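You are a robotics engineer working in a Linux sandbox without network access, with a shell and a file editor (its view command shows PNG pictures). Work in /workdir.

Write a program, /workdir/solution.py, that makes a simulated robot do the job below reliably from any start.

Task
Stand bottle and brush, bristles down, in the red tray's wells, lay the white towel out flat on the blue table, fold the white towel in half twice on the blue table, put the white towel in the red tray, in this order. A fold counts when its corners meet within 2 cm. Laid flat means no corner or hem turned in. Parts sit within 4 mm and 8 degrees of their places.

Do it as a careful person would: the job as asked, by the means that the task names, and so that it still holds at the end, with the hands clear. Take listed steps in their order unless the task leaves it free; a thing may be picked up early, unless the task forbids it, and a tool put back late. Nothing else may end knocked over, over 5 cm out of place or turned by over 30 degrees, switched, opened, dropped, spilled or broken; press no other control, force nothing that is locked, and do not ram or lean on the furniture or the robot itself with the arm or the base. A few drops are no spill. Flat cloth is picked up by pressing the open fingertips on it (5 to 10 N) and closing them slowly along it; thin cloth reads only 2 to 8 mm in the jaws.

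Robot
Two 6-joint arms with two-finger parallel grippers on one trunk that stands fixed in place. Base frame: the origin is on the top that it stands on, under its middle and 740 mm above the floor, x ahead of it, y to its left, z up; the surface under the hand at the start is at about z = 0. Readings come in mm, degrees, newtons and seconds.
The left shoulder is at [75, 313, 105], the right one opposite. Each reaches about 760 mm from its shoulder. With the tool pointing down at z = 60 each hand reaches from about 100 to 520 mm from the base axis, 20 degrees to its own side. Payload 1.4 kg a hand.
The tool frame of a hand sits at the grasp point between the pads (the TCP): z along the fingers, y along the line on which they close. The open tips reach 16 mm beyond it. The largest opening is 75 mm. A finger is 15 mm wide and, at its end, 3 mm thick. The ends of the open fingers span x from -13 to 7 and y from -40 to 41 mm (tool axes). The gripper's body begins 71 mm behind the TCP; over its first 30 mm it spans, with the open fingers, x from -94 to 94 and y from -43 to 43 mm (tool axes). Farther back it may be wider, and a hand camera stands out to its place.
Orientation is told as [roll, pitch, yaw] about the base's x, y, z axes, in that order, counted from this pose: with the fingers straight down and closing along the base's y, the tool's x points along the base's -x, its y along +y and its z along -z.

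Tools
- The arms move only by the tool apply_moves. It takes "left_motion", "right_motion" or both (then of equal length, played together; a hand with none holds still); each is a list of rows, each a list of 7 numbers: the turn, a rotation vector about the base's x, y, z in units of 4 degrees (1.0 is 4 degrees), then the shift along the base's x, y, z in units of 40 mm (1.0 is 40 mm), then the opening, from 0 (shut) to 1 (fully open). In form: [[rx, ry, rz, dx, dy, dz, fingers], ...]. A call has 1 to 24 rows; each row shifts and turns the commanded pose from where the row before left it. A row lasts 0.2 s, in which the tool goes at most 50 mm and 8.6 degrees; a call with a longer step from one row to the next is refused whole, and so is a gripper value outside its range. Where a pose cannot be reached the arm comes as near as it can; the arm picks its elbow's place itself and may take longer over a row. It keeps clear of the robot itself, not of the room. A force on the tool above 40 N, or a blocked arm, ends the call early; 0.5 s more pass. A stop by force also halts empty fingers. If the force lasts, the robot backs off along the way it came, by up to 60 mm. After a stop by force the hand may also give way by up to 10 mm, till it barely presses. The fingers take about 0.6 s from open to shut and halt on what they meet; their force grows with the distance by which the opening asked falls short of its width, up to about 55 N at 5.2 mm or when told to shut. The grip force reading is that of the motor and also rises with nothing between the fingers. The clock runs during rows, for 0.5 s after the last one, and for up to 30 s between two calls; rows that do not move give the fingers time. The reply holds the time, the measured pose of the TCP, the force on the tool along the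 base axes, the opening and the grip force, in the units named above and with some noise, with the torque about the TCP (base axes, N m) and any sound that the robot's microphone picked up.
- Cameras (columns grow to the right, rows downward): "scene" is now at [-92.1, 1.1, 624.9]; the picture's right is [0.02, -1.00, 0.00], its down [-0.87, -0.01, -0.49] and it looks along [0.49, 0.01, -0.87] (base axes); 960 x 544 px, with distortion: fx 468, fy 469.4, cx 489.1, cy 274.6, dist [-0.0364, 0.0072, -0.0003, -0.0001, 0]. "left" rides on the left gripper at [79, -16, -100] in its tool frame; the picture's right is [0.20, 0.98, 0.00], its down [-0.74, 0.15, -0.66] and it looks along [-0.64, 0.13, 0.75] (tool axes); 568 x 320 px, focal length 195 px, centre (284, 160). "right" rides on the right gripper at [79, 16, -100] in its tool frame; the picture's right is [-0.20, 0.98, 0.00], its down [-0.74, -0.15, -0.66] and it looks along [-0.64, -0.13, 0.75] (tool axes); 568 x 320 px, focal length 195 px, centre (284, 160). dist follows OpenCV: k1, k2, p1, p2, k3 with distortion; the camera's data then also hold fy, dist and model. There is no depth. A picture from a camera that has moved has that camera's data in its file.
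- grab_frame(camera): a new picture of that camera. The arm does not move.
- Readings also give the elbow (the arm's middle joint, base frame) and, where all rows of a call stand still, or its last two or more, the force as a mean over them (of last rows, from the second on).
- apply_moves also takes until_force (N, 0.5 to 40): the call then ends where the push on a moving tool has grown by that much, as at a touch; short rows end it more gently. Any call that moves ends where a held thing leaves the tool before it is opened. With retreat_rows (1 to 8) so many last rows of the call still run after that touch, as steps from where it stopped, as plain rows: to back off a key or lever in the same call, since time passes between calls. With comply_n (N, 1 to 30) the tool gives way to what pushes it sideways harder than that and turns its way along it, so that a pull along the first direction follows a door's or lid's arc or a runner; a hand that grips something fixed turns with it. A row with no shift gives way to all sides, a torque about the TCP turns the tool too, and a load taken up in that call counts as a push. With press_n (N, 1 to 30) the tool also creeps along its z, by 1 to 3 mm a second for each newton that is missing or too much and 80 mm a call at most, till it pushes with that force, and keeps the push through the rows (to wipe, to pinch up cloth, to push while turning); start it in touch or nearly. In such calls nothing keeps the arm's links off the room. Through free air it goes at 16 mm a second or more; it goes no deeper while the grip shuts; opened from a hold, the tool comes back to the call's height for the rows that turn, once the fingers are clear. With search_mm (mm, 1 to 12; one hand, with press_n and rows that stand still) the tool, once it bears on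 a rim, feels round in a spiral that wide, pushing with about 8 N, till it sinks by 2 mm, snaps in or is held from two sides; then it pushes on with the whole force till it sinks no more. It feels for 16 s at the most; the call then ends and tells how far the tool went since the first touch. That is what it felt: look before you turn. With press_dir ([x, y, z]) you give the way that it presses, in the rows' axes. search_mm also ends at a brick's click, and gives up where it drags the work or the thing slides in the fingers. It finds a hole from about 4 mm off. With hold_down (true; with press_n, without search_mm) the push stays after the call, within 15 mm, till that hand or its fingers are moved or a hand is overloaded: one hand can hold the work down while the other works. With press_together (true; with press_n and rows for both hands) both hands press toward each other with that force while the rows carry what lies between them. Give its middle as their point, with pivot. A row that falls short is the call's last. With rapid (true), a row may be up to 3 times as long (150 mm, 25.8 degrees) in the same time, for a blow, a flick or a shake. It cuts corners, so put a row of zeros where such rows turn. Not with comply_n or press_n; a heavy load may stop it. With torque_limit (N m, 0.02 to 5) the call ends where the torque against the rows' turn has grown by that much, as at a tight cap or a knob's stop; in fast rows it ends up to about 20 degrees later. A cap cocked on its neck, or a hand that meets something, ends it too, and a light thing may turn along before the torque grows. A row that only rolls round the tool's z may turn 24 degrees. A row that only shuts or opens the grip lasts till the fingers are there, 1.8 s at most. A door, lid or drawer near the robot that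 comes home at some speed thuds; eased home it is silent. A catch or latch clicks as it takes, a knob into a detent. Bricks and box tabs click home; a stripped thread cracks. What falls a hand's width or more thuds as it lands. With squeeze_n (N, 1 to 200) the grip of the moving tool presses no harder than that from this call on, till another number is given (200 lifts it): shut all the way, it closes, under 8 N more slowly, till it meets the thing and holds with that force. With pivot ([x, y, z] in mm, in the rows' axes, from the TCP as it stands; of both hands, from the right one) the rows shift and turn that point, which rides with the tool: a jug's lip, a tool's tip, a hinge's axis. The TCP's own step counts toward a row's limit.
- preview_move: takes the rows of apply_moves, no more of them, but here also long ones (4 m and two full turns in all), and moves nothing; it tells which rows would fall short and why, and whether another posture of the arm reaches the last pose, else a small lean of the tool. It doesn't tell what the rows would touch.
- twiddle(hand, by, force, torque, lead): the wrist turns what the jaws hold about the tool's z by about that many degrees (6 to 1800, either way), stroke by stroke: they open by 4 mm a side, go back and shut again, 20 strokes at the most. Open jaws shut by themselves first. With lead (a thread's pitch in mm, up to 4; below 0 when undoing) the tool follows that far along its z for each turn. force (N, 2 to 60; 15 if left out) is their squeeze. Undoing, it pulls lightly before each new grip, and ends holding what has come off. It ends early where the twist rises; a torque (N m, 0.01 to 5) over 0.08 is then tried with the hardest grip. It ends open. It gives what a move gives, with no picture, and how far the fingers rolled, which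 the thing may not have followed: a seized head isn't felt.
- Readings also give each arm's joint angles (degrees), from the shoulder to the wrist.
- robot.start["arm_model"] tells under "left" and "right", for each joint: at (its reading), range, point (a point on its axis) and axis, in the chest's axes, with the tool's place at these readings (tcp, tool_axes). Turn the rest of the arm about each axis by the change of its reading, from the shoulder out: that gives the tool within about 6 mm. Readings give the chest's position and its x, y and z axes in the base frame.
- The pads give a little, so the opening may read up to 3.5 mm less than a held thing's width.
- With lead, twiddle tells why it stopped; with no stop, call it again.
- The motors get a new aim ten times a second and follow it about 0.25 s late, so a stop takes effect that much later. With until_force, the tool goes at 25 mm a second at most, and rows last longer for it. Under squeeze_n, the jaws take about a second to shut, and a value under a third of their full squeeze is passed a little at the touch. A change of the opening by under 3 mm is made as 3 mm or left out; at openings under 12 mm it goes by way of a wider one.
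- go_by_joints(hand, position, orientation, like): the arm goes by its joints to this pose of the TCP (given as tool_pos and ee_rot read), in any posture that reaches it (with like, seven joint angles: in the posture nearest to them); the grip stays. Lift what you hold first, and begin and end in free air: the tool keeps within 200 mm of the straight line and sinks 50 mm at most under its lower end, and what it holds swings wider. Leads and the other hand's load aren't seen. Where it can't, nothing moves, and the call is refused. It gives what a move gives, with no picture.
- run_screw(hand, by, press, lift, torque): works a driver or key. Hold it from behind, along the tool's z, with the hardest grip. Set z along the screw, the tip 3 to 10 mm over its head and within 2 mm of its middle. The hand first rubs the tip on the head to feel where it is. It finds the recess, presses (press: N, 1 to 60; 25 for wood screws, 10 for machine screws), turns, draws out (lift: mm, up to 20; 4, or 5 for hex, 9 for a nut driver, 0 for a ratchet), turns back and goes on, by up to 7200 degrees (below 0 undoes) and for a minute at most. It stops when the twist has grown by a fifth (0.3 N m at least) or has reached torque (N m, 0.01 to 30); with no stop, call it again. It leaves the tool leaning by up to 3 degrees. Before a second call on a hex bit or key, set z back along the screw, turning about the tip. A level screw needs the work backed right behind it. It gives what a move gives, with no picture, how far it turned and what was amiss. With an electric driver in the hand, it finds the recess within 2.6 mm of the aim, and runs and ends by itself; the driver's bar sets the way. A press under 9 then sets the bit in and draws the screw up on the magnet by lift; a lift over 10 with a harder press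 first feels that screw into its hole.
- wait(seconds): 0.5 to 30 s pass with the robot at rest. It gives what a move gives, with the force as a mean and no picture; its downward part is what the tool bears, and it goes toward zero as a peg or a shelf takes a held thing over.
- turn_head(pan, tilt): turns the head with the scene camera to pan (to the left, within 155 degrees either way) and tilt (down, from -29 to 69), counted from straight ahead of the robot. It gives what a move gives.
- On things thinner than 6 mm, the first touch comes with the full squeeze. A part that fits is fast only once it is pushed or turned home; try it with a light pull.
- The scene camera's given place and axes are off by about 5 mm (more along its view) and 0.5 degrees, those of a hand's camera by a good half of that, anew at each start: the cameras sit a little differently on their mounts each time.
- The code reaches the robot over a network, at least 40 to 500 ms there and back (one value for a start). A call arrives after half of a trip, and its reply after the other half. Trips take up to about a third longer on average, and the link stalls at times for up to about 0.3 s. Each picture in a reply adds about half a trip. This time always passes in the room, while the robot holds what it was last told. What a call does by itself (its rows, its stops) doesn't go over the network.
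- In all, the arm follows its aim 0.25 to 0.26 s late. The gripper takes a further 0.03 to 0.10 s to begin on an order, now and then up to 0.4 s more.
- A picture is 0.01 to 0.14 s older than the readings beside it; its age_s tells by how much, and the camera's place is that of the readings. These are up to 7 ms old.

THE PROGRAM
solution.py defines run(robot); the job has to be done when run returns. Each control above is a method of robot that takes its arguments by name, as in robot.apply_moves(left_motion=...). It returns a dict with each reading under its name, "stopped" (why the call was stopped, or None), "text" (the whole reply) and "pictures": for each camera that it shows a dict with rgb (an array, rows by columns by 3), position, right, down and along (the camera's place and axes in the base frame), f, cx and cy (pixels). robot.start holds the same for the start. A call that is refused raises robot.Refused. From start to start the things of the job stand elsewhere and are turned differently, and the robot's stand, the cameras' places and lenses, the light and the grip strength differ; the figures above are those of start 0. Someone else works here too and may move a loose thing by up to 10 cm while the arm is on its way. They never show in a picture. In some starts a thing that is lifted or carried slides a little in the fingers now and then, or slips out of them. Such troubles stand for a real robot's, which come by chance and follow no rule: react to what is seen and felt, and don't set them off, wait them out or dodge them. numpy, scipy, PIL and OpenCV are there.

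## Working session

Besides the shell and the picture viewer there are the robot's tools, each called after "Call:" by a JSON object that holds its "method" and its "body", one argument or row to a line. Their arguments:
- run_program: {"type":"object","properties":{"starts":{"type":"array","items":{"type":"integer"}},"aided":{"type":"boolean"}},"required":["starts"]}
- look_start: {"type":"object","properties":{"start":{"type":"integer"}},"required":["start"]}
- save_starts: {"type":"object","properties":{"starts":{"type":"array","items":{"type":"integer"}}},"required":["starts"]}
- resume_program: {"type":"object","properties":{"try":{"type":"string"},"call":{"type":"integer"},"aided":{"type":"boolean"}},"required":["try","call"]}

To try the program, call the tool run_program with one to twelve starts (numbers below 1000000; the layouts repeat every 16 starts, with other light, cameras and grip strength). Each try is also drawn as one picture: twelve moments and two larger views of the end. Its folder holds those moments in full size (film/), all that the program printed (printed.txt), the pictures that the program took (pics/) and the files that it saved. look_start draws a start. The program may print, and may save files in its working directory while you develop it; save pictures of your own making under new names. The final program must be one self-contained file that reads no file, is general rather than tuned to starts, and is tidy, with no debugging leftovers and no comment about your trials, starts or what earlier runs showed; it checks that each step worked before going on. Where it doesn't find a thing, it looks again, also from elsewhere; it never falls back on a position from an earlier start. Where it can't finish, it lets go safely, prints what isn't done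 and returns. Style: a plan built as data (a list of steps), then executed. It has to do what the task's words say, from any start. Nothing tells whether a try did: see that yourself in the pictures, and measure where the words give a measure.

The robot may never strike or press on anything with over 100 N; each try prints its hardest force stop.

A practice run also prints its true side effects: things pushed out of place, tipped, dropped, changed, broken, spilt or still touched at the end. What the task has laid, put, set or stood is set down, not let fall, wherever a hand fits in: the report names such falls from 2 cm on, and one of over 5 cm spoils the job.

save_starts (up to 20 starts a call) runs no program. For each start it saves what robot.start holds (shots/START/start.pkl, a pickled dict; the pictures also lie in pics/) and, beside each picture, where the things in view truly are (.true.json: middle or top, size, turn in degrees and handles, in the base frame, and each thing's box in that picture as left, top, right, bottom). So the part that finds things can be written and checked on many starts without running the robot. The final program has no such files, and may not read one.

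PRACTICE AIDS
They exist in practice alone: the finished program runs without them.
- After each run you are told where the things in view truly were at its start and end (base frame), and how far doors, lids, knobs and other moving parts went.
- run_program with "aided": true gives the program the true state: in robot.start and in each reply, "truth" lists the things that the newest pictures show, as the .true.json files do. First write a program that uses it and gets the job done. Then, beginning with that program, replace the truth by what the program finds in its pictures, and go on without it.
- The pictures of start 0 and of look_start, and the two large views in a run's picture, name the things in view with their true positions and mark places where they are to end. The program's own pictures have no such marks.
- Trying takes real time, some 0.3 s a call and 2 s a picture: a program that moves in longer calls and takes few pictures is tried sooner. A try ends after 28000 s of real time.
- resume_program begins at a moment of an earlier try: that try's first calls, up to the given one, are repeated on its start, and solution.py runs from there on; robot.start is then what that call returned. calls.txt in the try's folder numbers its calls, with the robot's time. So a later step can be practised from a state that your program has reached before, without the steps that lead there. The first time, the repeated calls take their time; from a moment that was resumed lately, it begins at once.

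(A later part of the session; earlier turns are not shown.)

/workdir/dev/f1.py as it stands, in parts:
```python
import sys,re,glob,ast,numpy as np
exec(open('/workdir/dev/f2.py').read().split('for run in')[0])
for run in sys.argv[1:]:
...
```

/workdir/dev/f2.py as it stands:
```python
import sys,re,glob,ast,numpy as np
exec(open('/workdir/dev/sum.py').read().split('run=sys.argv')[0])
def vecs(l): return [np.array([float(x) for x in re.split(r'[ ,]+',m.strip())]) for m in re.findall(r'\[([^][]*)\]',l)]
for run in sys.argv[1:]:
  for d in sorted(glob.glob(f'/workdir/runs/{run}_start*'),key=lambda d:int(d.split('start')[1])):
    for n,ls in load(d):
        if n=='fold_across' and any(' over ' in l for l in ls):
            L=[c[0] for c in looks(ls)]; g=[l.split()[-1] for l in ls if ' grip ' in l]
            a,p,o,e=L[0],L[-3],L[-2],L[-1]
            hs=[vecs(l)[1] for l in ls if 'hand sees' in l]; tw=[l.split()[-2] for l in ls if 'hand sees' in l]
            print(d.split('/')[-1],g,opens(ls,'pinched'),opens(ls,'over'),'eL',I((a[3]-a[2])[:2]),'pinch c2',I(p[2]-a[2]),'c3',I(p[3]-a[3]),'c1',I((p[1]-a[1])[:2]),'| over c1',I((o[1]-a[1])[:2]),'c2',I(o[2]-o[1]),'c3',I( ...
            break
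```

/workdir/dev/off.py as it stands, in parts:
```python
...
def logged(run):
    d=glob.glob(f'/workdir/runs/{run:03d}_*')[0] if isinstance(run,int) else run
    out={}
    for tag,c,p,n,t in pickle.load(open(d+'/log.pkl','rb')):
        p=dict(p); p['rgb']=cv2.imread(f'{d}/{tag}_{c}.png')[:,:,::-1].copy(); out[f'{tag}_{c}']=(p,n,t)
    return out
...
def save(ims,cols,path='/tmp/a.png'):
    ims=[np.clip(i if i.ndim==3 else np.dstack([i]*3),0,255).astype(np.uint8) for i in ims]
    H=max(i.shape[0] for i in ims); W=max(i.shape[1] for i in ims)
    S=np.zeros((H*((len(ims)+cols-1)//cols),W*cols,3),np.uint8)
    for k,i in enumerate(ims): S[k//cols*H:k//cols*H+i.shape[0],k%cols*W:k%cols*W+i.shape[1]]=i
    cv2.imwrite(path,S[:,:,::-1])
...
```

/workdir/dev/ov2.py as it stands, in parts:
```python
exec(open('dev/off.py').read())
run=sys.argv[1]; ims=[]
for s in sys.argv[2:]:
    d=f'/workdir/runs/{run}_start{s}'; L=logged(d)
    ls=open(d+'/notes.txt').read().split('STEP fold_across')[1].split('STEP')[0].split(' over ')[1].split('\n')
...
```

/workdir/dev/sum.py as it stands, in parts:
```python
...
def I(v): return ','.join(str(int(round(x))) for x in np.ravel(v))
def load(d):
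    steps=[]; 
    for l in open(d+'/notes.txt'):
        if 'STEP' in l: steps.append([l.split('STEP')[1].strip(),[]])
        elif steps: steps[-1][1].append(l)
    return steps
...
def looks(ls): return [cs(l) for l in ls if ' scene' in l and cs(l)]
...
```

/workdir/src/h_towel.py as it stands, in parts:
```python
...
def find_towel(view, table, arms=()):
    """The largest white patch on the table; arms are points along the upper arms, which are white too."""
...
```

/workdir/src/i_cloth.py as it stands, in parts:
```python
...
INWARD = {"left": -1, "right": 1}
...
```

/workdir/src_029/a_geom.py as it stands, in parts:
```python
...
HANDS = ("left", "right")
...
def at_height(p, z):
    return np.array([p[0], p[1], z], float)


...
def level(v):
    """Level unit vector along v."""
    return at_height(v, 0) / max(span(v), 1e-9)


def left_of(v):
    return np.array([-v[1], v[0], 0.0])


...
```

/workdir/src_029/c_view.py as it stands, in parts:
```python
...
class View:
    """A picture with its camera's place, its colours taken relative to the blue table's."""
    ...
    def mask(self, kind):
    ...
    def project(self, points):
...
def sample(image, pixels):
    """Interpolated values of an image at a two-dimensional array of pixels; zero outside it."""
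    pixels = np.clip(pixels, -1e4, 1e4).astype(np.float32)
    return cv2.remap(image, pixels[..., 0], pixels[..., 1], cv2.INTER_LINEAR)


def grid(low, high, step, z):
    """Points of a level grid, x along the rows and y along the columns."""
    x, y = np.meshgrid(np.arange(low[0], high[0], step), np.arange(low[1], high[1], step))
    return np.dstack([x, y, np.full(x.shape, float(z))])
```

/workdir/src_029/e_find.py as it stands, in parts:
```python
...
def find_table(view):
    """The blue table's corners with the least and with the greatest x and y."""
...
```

```bash
cd /workdir && cat > dev/seq.py <<'E'
# seq.py run start step [which looks]: contact sheet of the looks in a step
exec(open('dev/off.py').read())
exec(open('/workdir/dev/f2.py').read().split('for run in')[0])
def sheet(run,s,step,pick,k=-1):
    d=f'/workdir/runs/{run}_start{s}'; LG=logged(d)
    ls=[l for n,l in load(d) if n==step][k]; tags=[l.split()[2]+'_'+l.split()[3] for l in ls if ' look ' in l]; ims=[]
    for cam,i in pick:
        tag=[t for t in tags if cam in t][i]; p,n,t=LG[tag]
        if cam=='scene':
            v=View(p); y0=find_table(v)[0,1]
            g=grid([130,y0-30],[590,y0+510],1.25,6).transpose(1,0,2)[::-1,::-1]
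            im=np.dstack([sample(v.rgb[...,j],v.project(g)) for j in range(3)])
        else: im=cv2.resize(p['rgb'][30:276,140:428],(432,368))
        im=np.ascontiguousarray(im); cv2.putText(im,f'{s} {tag}',(5,20),0,.6,(255,255,0),2); ims.append(im)
    return ims
if __name__=='__main__' and len(sys.argv)>1:
    ims=[]
    for spec in sys.argv[3:]:
        s,step,picks=spec.split(':')[:3]; k=int(spec.split(':')[3]) if spec.count(':')>2 else -1
        ims+=sheet(sys.argv[1],s,step,[({'s':'scene','l':'left','r':'right'}[q[0]],int(q[1:])) for q in picks.split(',')],k)
    save(ims,int(sys.argv[2]))
E
python3 dev/seq.py 030 4 0:fold_away:s0,l0,l-1,s-1 2:fold_away:r0,r-1,s-2,s-1 15:fold_across:s0,s-3,s-2,s-1; sed -n '/STEP fold_away/,/STEP draw/p' runs/030_start0/notes.txt | grep -E 'sees|pressed|pinched|held' | cut -c1-150;  sed -n '/STEP fold_away/,/STEP draw/p' runs/030_start2/notes.txt | grep -E 'sees|pressed|pinched|held' | cut -c1-150; python3 dev/f2.py 030 | cut -c5-
```

```text
 284.0 hand sees left [262.3  20.    0. ] [-3.3 -8.9  0. ] -2 0.99
 290.8 pressed L [258.4, -3.3, 22.5] [10.3, -0.4, -97.4] F[-0.1, -2.3, 5.0] o31.6 g0.1 
 296.2 pinched L [270.3, -1.5, 28.1] [10.0, 0.8, -97.7] F[-1.4, 1.7, -1.5] o2.7 g55.3 
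 301.7 hand sees right [ 228.1 -397.1    0. ] [-12.   5.   0.] 0 0.97
 308.0 pressed R [214.7, -374.6, 18.5] [10.4, -0.3, -95.4] F[-1.2, -0.9, 6.7] o32.3 g0.0 
 313.0 pinched R [229.9, -374.6, 26.2] [11.0, 0.5, -95.4] F[-0.4, -0.7, 2.5] o2.4 g42.7 
 313.0 held left [ 14.9 -16.6  13. ]
 313.0 held right [16.6 14.4 10.5]
 213.0 hand sees left [184.5 -31.5   0. ] [11.4 17.4  0. ] 2 0.99
 220.4 pressed L [196.5, -26.1, 22.5] [10.2, -1.3, -86.2] F[-0.4, -1.1, 5.4] o32.5 g0.0 
 226.1 pinched L [210.1, -23.4, 30.7] [10.0, -0.7, -86.5] F[-1.3, 2.9, -0.6] o2.5 g35.1 
 231.2 hand sees right [ 204.7 -452.6    0. ] [ 6. -7.  0.] 0 0.86
 239.1 pressed R [210.4, -446.5, 21.4] [9.5, -0.1, -88.5] F[-1.7, -0.6, 7.2] o32.5 g0.3 
 244.8 pinched R [223.8, -440.4, 32.6] [9.6, 1.4, -88.2] F[0.2, -0.7, -2.0] o2.9 g43.5 
 244.8 held left [ 16.8 -12.8  15.6]
 244.8 held right [15.8 16.7 16.8]
start0 ['70'] ['4.4'] ['4.4'] eL -25,14 pinch c2 -18,-389,30 c3 -50,-333,61 c1 2,8 | over c1 -4,0 c2 21,10,11 c3 -47,70,27 | end c1 0,-1 c2 23,10,1 c3 2,9,19 tw 0 0 0 -4
start2 ['70'] ['4.3'] ['4.3'] eL -9,-4 pinch c2 -13,-370,45 c3 -11,-387,38 c1 3,10 | over c1 3,9 c2 1,20,30 c3 -3,1,26 | end c1 0,1 c2 3,15,17 c3 0,-3,8 tw -4 2 4 0
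start3 ['70'] ['5.6'] ['5.4'] eL -1,-13 pinch c2 -25,-381,58 c3 -21,-381,33 c1 2,7 | over c1 2,6 c2 -20,6,33 c3 -12,-1,21 | end c1 0,0 c2 -14,2,18 c3 -9,-2,12 tw 0 -2 -2 -2
start5 ['70'] ['5.1'] ['5.1'] eL -6,-5 pinch c2 -12,-377,43 c3 -15,-387,26 c1 0,9 | over c1 1,5 c2 -7,18,23 c3 -12,6,13 | end c1 0,0 c2 -5,18,22 c3 -9,6,12 tw -2 0 2 -2
start7 ['70'] ['3.6'] ['3.6'] eL -9,1 pinch c2 -17,-372,57 c3 -28,-390,48 c1 1,11 | over c1 1,10 c2 -4,19,24 c3 -23,1,30 | end c1 -1,0 c2 1,18,18 c3 -16,-4,8 tw -6 2 2 -4
start8 ['70'] ['4.3'] ['4.1'] eL 1,-8 pinch c2 -15,-349,78 c3 -7,-375,33 c1 1,9 | over c1 3,3 c2 -6,33,53 c3 1,9,16 | end c1 0,0 c2 8,21,22 c3 3,8,14 tw -10 -8 -6 -8
start9 ['70'] ['4.6'] ['4.0'] eL -1,-7 pinch c2 -6,-377,48 c3 -7,-378,26 c1 3,8 | over c1 1,5 c2 7,15,30 c3 6,7,22 | end c1 0,0 c2 11,14,19 c3 8,6,11 tw -6 0 0 -4
start11 ['70'] ['4.0'] ['3.9'] eL 5,-7 pinch c2 -17,-351,69 c3 -21,-362,50 c1 1,6 | over c1 0,0 c2 -18,28,42 c3 -18,13,37 | end c1 1,0 c2 -9,16,22 c3 -3,2,11 tw -4 0 0 -4
start15 ['70'] ['3.8'] ['3.5'] eL -1,-8 pinch c2 -35,-389,19 c3 -36,-389,1 c1 1,6 | over c1 8,6 c2 -19,20,18 c3 -23,13,11 | end c1 0,0 c2 -17,20,16 c3 -20,13,11 tw -2 -2 0 0
```

View /tmp/a.png

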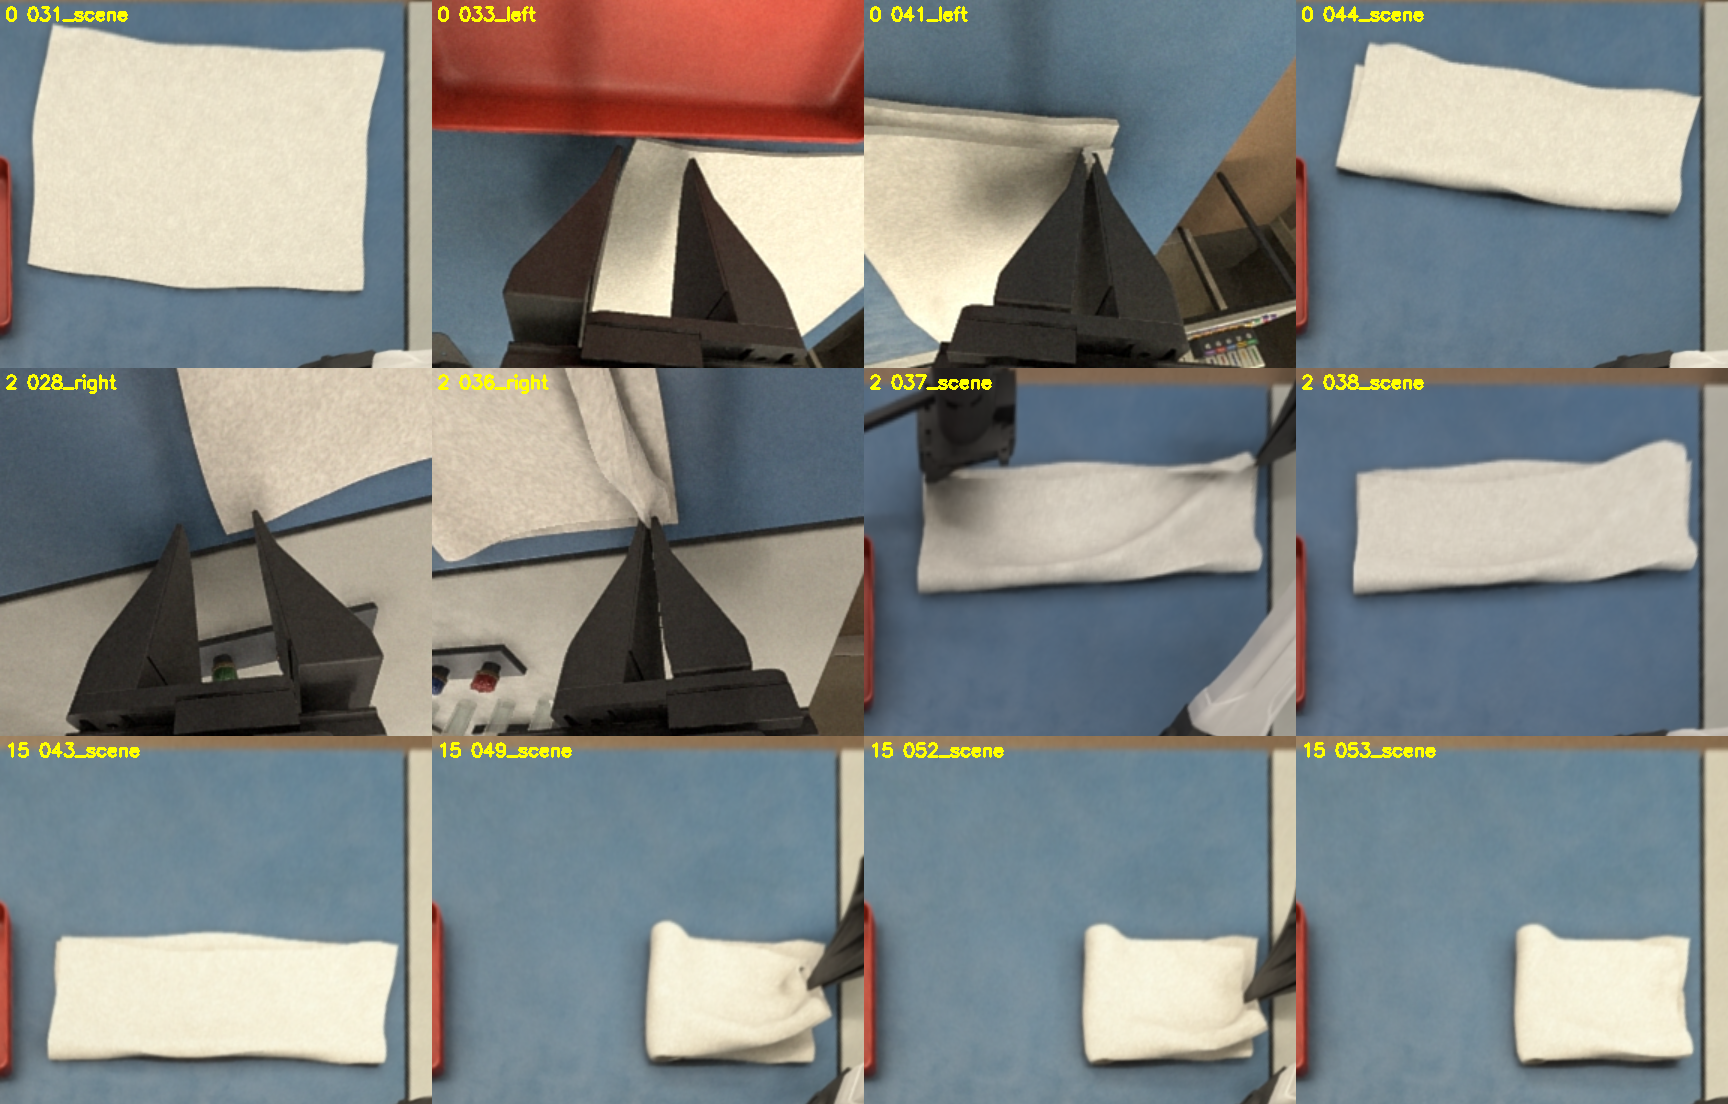

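```bash
cd /workdir && cat > /tmp/v.py <<'E'
exec(open('dev/off.py').read())
exec(open('/workdir/dev/f2.py').read().split('for run in')[0])
rows=[]
for d in sorted(glob.glob('/workdir/runs/029_start*')+glob.glob('/workdir/runs/030_start*')):
    st=[l for n,l in load(d) if n=='fold_away']
    if not st: continue
    ls=st[0]; LG=logged(d); tags=[l.split()[2]+'_scene' for l in ls if ' look ' in l and ' scene' in l]
    L=[c[0] for c in looks(ls)]; a,o,e=L[0],L[-2],L[-1]
    idx=((2,3),(1,0)) if a[1,0]>a[0,0] else ((3,2),(0,1))
    v0=View(LG[tags[0]][0]); tab=find_table(v0); t0=find_towel(v0,tab)
    v=View(LG[tags[-2]][0]); white=v.mask('white')*(v.light>0.25)
    ve=View(LG[tags[-1]][0]); 
    ahead=level(e[idx[0][0]]-e[idx[1][0]]); ahead=-left_of(ahead)
    out=d[-11:].replace('_start',' ')
    for h,(b,t) in zip(HANDS,idx):
        off=t0.far[h]-at_height(a[b],0); c=at_height(o[b],0)+off; inw=INWARD[h]*left_of(ahead)
        Ds=[];Fs=[]
        for inset in (15,30,50,75,100,140):
            s=np.arange(-200,40,0.5); pts=at_height(c,5)+inset*inw+s[:,None]*ahead
            w=sample(white,v.project(pts[None]))[0]>0.5; k=int((200-100)*2)
            i=k
            while i>0 and w[i]: i-=1
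            j=k
            while j<len(s)-1 and w[j]: j+=1
            Ds.append(-s[i]); Fs.append(s[j])
        ex=(e[t]-e[b])@ahead; ox=(o[t]-o[b])@ahead
        rows.append([h=='left',ex,ox,*Ds,*Fs]); out+=f' | {h[0]} e{ex:4.0f} o{ox:4.0f} D {I(Ds)} F {I(Fs[2:])}'
    print(out)
R=np.array(rows,float); np.save('/tmp/R.npy',R)
for side in (1,0):
    r=R[R[:,0]==side]
    for name,X in [('o',r[:,2:3])]+[(f'D{k}',r[:,3+k:4+k]) for k in range(6)]+[(f'o+D{k}',r[:,[2,3+k]]) for k in range(4)]+[(f'D+F{k}',(r[:,3+k]+r[:,9+k])[:,None]) for k in (3,4,5)]:
        ok=(r[:,3:9].max(1)<190); A=np.c_[X,np.ones(len(r))][ok]; co=np.linalg.lstsq(A,r[ok,1],rcond=None)[0]
        print(side,name,np.round(co,2).tolist(),round((r[ok,1]-A@co).std(),1),ok.sum(),end=' ; ')
    print()
E
python3 /tmp/v.py
```

```text
/029 0 | l e   1 o -15 D 146,146,148,148,146,147 F -58,-45,0,1 | r e  -6 o -16 D 152,151,148,144,142,143 F 1,2,2,4
/029 1 | l e  -8 o -20 D 138,138,140,140,141,145 F -66,-48,5,9 | r e  -6 o -19 D 148,149,147,144,144,142 F 2,1,0,2
029 11 | l e  -4 o -23 D 139,138,140,142,146,148 F -94,-28,4,5 | r e -14 o -18 D 146,144,143,144,144,144 F 3,3,0,4
029 14 | l e  -1 o -15 D 147,146,146,146,143,146 F -62,-58,-2,2 | r e -13 o -25 D 153,153,150,148,146,146 F 2,2,2,1
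029 15 | l e  -0 o -14 D 146,146,144,142,141,142 F -44,-34,1,5 | r e  11 o -14 D 131,128,128,132,136,139 F -20,-22,8,8
/029 4 | l e  -7 o -21 D 152,152,152,151,154,155 F -76,-57,-16,-7 | r e -16 o -29 D 144,144,143,147,148,148 F 0,-2,-1,-2
/029 6 | l e   1 o -15 D 138,138,140,136,136,136 F -61,-5,6,10 | r e  -9 o -19 D 142,140,138,135,136,138 F 4,5,4,8
/029 8 | l e -14 o -35 D 100,100,143,146,150,150 F -94,-28,4,5 | r e   3 o -14 D 132,134,137,144,146,144 F -32,-26,0,1
/029 9 | l e -13 o -27 D 142,144,143,144,146,146 F -70,2,0,4 | r e   1 o -17 D 134,134,137,142,145,144 F -33,-32,-25,0
/030 0 | l e  25 o -19 D 132,130,131,131,134,138 F -72,-42,-23,-22 | r e -11 o -21 D 146,146,148,150,148,148 F -19,-17,-17,-16
030 10 | l e   1 o -13 D 140,140,141,140,136,138 F -62,-58,3,7 | r e  -3 o -10 D 138,140,144,144,142,141 F 5,0,2,0
030 11 | l e   6 o -17 D 130,128,131,136,138,134 F -75,-34,-10,12 | r e  -3 o -15 D 139,140,142,139,136,135 F 8,6,4,10
030 15 | l e   0 o -13 D 146,146,146,144,139,138 F -49,-36,6,8 | r e   2 o  -9 D 136,137,141,142,140,138 F 10,4,6,8
/030 2 | l e  -8 o -22 D 146,144,148,146,145,144 F -73,-28,-1,3 | r e  21 o -11 D 134,134,133,130,130,136 F -18,-20,0,2
/030 3 | l e   1 o -16 D 140,141,140,139,138,142 F -71,-68,2,6 | r e  -4 o -12 D 141,140,140,138,136,134 F 6,4,6,9
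/030 5 | l e  -5 o -21 D 148,148,147,146,146,146 F -66,-10,-2,6 | r e  -5 o -15 D 149,150,150,148,147,146 F 2,1,0,2
/030 7 | l e  -8 o -24 D 142,140,140,138,135,142 F -16,2,11,14 | r e   3 o -12 D 136,139,142,139,136,136 F 2,2,4,10
/030 8 | l e   2 o -20 D 144,146,146,144,140,138 F -41,-9,-2,10 | r e   8 o -14 D 131,128,125,129,130,136 F -22,-18,-16,-14
/030 9 | l e  -1 o -18 D 142,142,140,138,138,136 F -70,-23,6,8 | r e   6 o -12 D 134,132,128,133,138,141 F -24,-22,-20,-16
1 o [0.85, 14.69] 6.9 19 ; 1 D0 [0.04, -7.65] 8.2 19 ; 1 D1 [0.03, -6.52] 8.2 19 ; 1 D2 [-0.88, 122.93] 6.9 19 ; 1 D3 [-1.06, 149.42] 6.4 19 ; 1 D4 [-0.99, 138.0] 6.5 19 ; 1 D5 [-0.9, 126.86] 6.7 19 ; 1 o+D0 [1.23, -0.32, 67.51] 6.3 19 ; 1 o+D1 [1.26, -0.34, 70.25] 6.2 19 ; 1 o+D2 [0.82, -0.85, 134.93] 5.3 19 ; 1 o+D3 [0.67, -0.91, 140.3] 5.4 19 ; 1 D+F3 [-0.17, 16.56] 7.5 19 ; 1 D+F4 [-0.81, 112.66] 3.9 19 ; 1 D+F5 [-0.91, 132.63] 3.7 19 ; 
0 o [1.31, 18.97] 6.3 19 ; 0 D0 [-1.0, 138.31] 5.8 19 ; 0 D1 [-0.96, 132.19] 5.9 19 ; 0 D2 [-0.93, 128.22] 6.1 19 ; 0 D3 [-1.12, 154.79] 5.8 19 ; 0 D4 [-1.14, 159.2] 6.5 19 ; 0 D5 [-1.21, 168.15] 7.3 19 ; 0 o+D0 [0.75, -0.69, 106.54] 4.9 19 ; 0 o+D1 [0.8, -0.66, 103.55] 4.8 19 ; 0 o+D2 [0.9, -0.67, 106.14] 4.5 19 ; 0 o+D3 [0.8, -0.78, 121.07] 4.7 19 ; 0 D+F3 [-0.44, 57.17] 5.8 19 ; 0 D+F4 [-0.41, 54.64] 8.0 19 ; 0 D+F5 [-0.43, 59.59] 8.4 19 ; 
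```

```bash
cd /workdir && for s in 0 2 3 5 7 8 9 10 11 15; do echo "$s $(sed -n '/STEP stow/,$p' runs/030_start$s/notes.txt | grep -E 'under|crease|CUT' | cut -c8-100 | sed 's/stopped.*//; s/\[-6[0-9.]*, [^]]*\]//; s/, /,/g' | tr '\n' '|')"; done; grep -n -B3 -A8 'passed' runs/030_start3/calls.txt | cut -c1-260 | head -30
```

```text
0 under L [288.5,-236.1,41.7]  F[-1.1,6.9,4.7] o54.1 g0.1 |crease L [273.7,-237.8,33.9]  F[0.8,0.3,-1.6] o6.8 g27.2 |
2 under L [278.0,-242.1,32.0]  F[0.1,7.1,3.9] o54.2 g0.1 |crease L [265.8,-242.5,25.3]  F[-1.0,2.6,-1.1] o8.6 g49.9 |
3 under L [292.2,-233.4,56.9]  F[-0.9,9.0,6.3] o54.1 g0.1 |CUT L [282.2,-239.0,46.4]  F[0.5,0.7,0.8] o25.9 g0.4 |CUT L [283.0,-238.9,46.7]  F[1.7,-2.3,-0.3] o13.9 g6.2 |crease L [281.9,-236.4,56.1]  F[-0.2,-1.2,-2.8] o8.8 g57.0 |
5 under L [286.2,-278.8,45.5]  F[-1.8,8.6,5.1] o54.2 g0.2 |crease L [272.4,-280.6,36.7]  F[0.7,-1.1,-1.2] o8.6 g44.3 |
7 under L [298.6,-333.2,43.5]  F[-2.7,10.4,4.4] o53.6 g0.0 |CUT L [284.8,-338.7,33.3]  F[-0.6,0.7,-0.1] o26.4 g0.1 |crease L [283.6,-336.3,37.2]  F[-1.0,2.6,-0.7] o8.8 g27.1 |
8 under L [290.2,-339.4,42.4]  F[-0.7,8.2,4.1] o53.5 g0.1 |crease L [275.7,-342.2,34.0]  F[-1.5,4.0,-0.6] o8.4 g53.1 |
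9 under L [287.5,-237.7,24.8]  F[-1.2,7.7,4.0] o53.9 g0.0 |crease L [275.1,-237.4,17.5]  F[0.0,1.1,-1.1] o8.6 g55.8 |
10 under L [281.6,-226.7,36.2]  F[-0.2,5.7,2.9] o54.1 g0.1 |crease L [271.3,-226.0,31.4]  F[-2.4,0.7,-2.6] o6.9 g32.9 |
11 under L [277.2,-290.2,48.4]  F[-0.2,9.6,6.6] o53.8 g0.1 |crease L [262.5,-292.1,38.9]  F[0.6,-0.2,-1.0] o7.7 g57.8 |
15 under L [271.5,-129.6,36.4]  F[0.6,8.4,6.3] o54.0 g0.0 |crease L [260.4,-129.4,29.6]  F[1.3,0.9,-3.2] o8.1 g25.8 |
```

```bash
cd /workdir && tail -22 runs/030_start3/calls.txt | cut -c1-200; ls runs/030_start3 | grep -v png; ls runs/030_start3/film | tail -3
```

```text
276 435.5 s apply_moves
277 436.5 s apply_moves
278 436.8 s grab_frame
279 438.6 s apply_moves
280 440.8 s apply_moves
281 442.6 s apply_moves
282 443.7 s apply_moves
283 444.7 s apply_moves
284 445.8 s apply_moves
285 446.7 s apply_moves
286 447.9 s apply_moves
287 449.4 s apply_moves
288 450.3 s apply_moves
289 455.9 s apply_moves
290 456.9 s apply_moves
291 460.7 s apply_moves
292 461.0 s grab_frame
293 462.4 s apply_moves
294 464.5 s apply_moves
295 468.9 s apply_moves
296 469.2 s grab_frame
297 469.8 s grab_frame
calls.txt
film
log.pkl
notes.txt
pics
printed.txt
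solution.py
09_426s.png
10_461s.png
11_470s.png
```

```bash
cd /workdir && cat > dev/f2pic.py <<'E'
exec(open('dev/off.py').read())
exec(open('/workdir/dev/f2.py').read().split('for run in')[0])
run=sys.argv[1]; ims=[]
for s in sys.argv[3:]:
    d=f'/workdir/runs/{run}_start{s}'; LG=logged(d)
    ls=[l for n,l in load(d) if n=='fold_across' and any(' over ' in q for q in l)][0]
    tags=[l.split()[2]+'_scene' for l in ls if ' look ' in l and ' scene' in l]
    c=looks(ls)[-1][0]; c1=c[np.argmin(c[:,2])]
    for k in sys.argv[2].split(','):
        v=View(LG[tags[int(k)]][0]); g=grid(c1+[-175,-45,0],c1+[55,235,0],1,8).transpose(1,0,2)[::-1,::-1]
        im=np.dstack([sample(v.rgb[...,j],v.project(g)) for j in range(3)]); m=np.percentile(im,90); im=np.clip((im/m)**2.2*215,0,255)
        im=np.ascontiguousarray(im); cv2.putText(im,s,(5,20),0,.6,(255,255,0),2); ims.append(im)
save(ims,6)
E
python3 dev/f2pic.py 030 -3,-1 0 9 8 5 11 2 10 7 3
```

```text
Traceback (most recent call last):
  File "/workdir/dev/f2pic.py", line 6, in <module>
    ls=[l for n,l in load(d) if n=='fold_across' and any(' over ' in q for q in l)][0]
       ~~~~~~~~~~~~~~~~~~~~~~~~~~~~~~~~~~~~~~~~~~~~~~~~~~~~~~~~~~~~~~~~~~~~~~~~~~~~^^^
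IndexError: list index out of range
```

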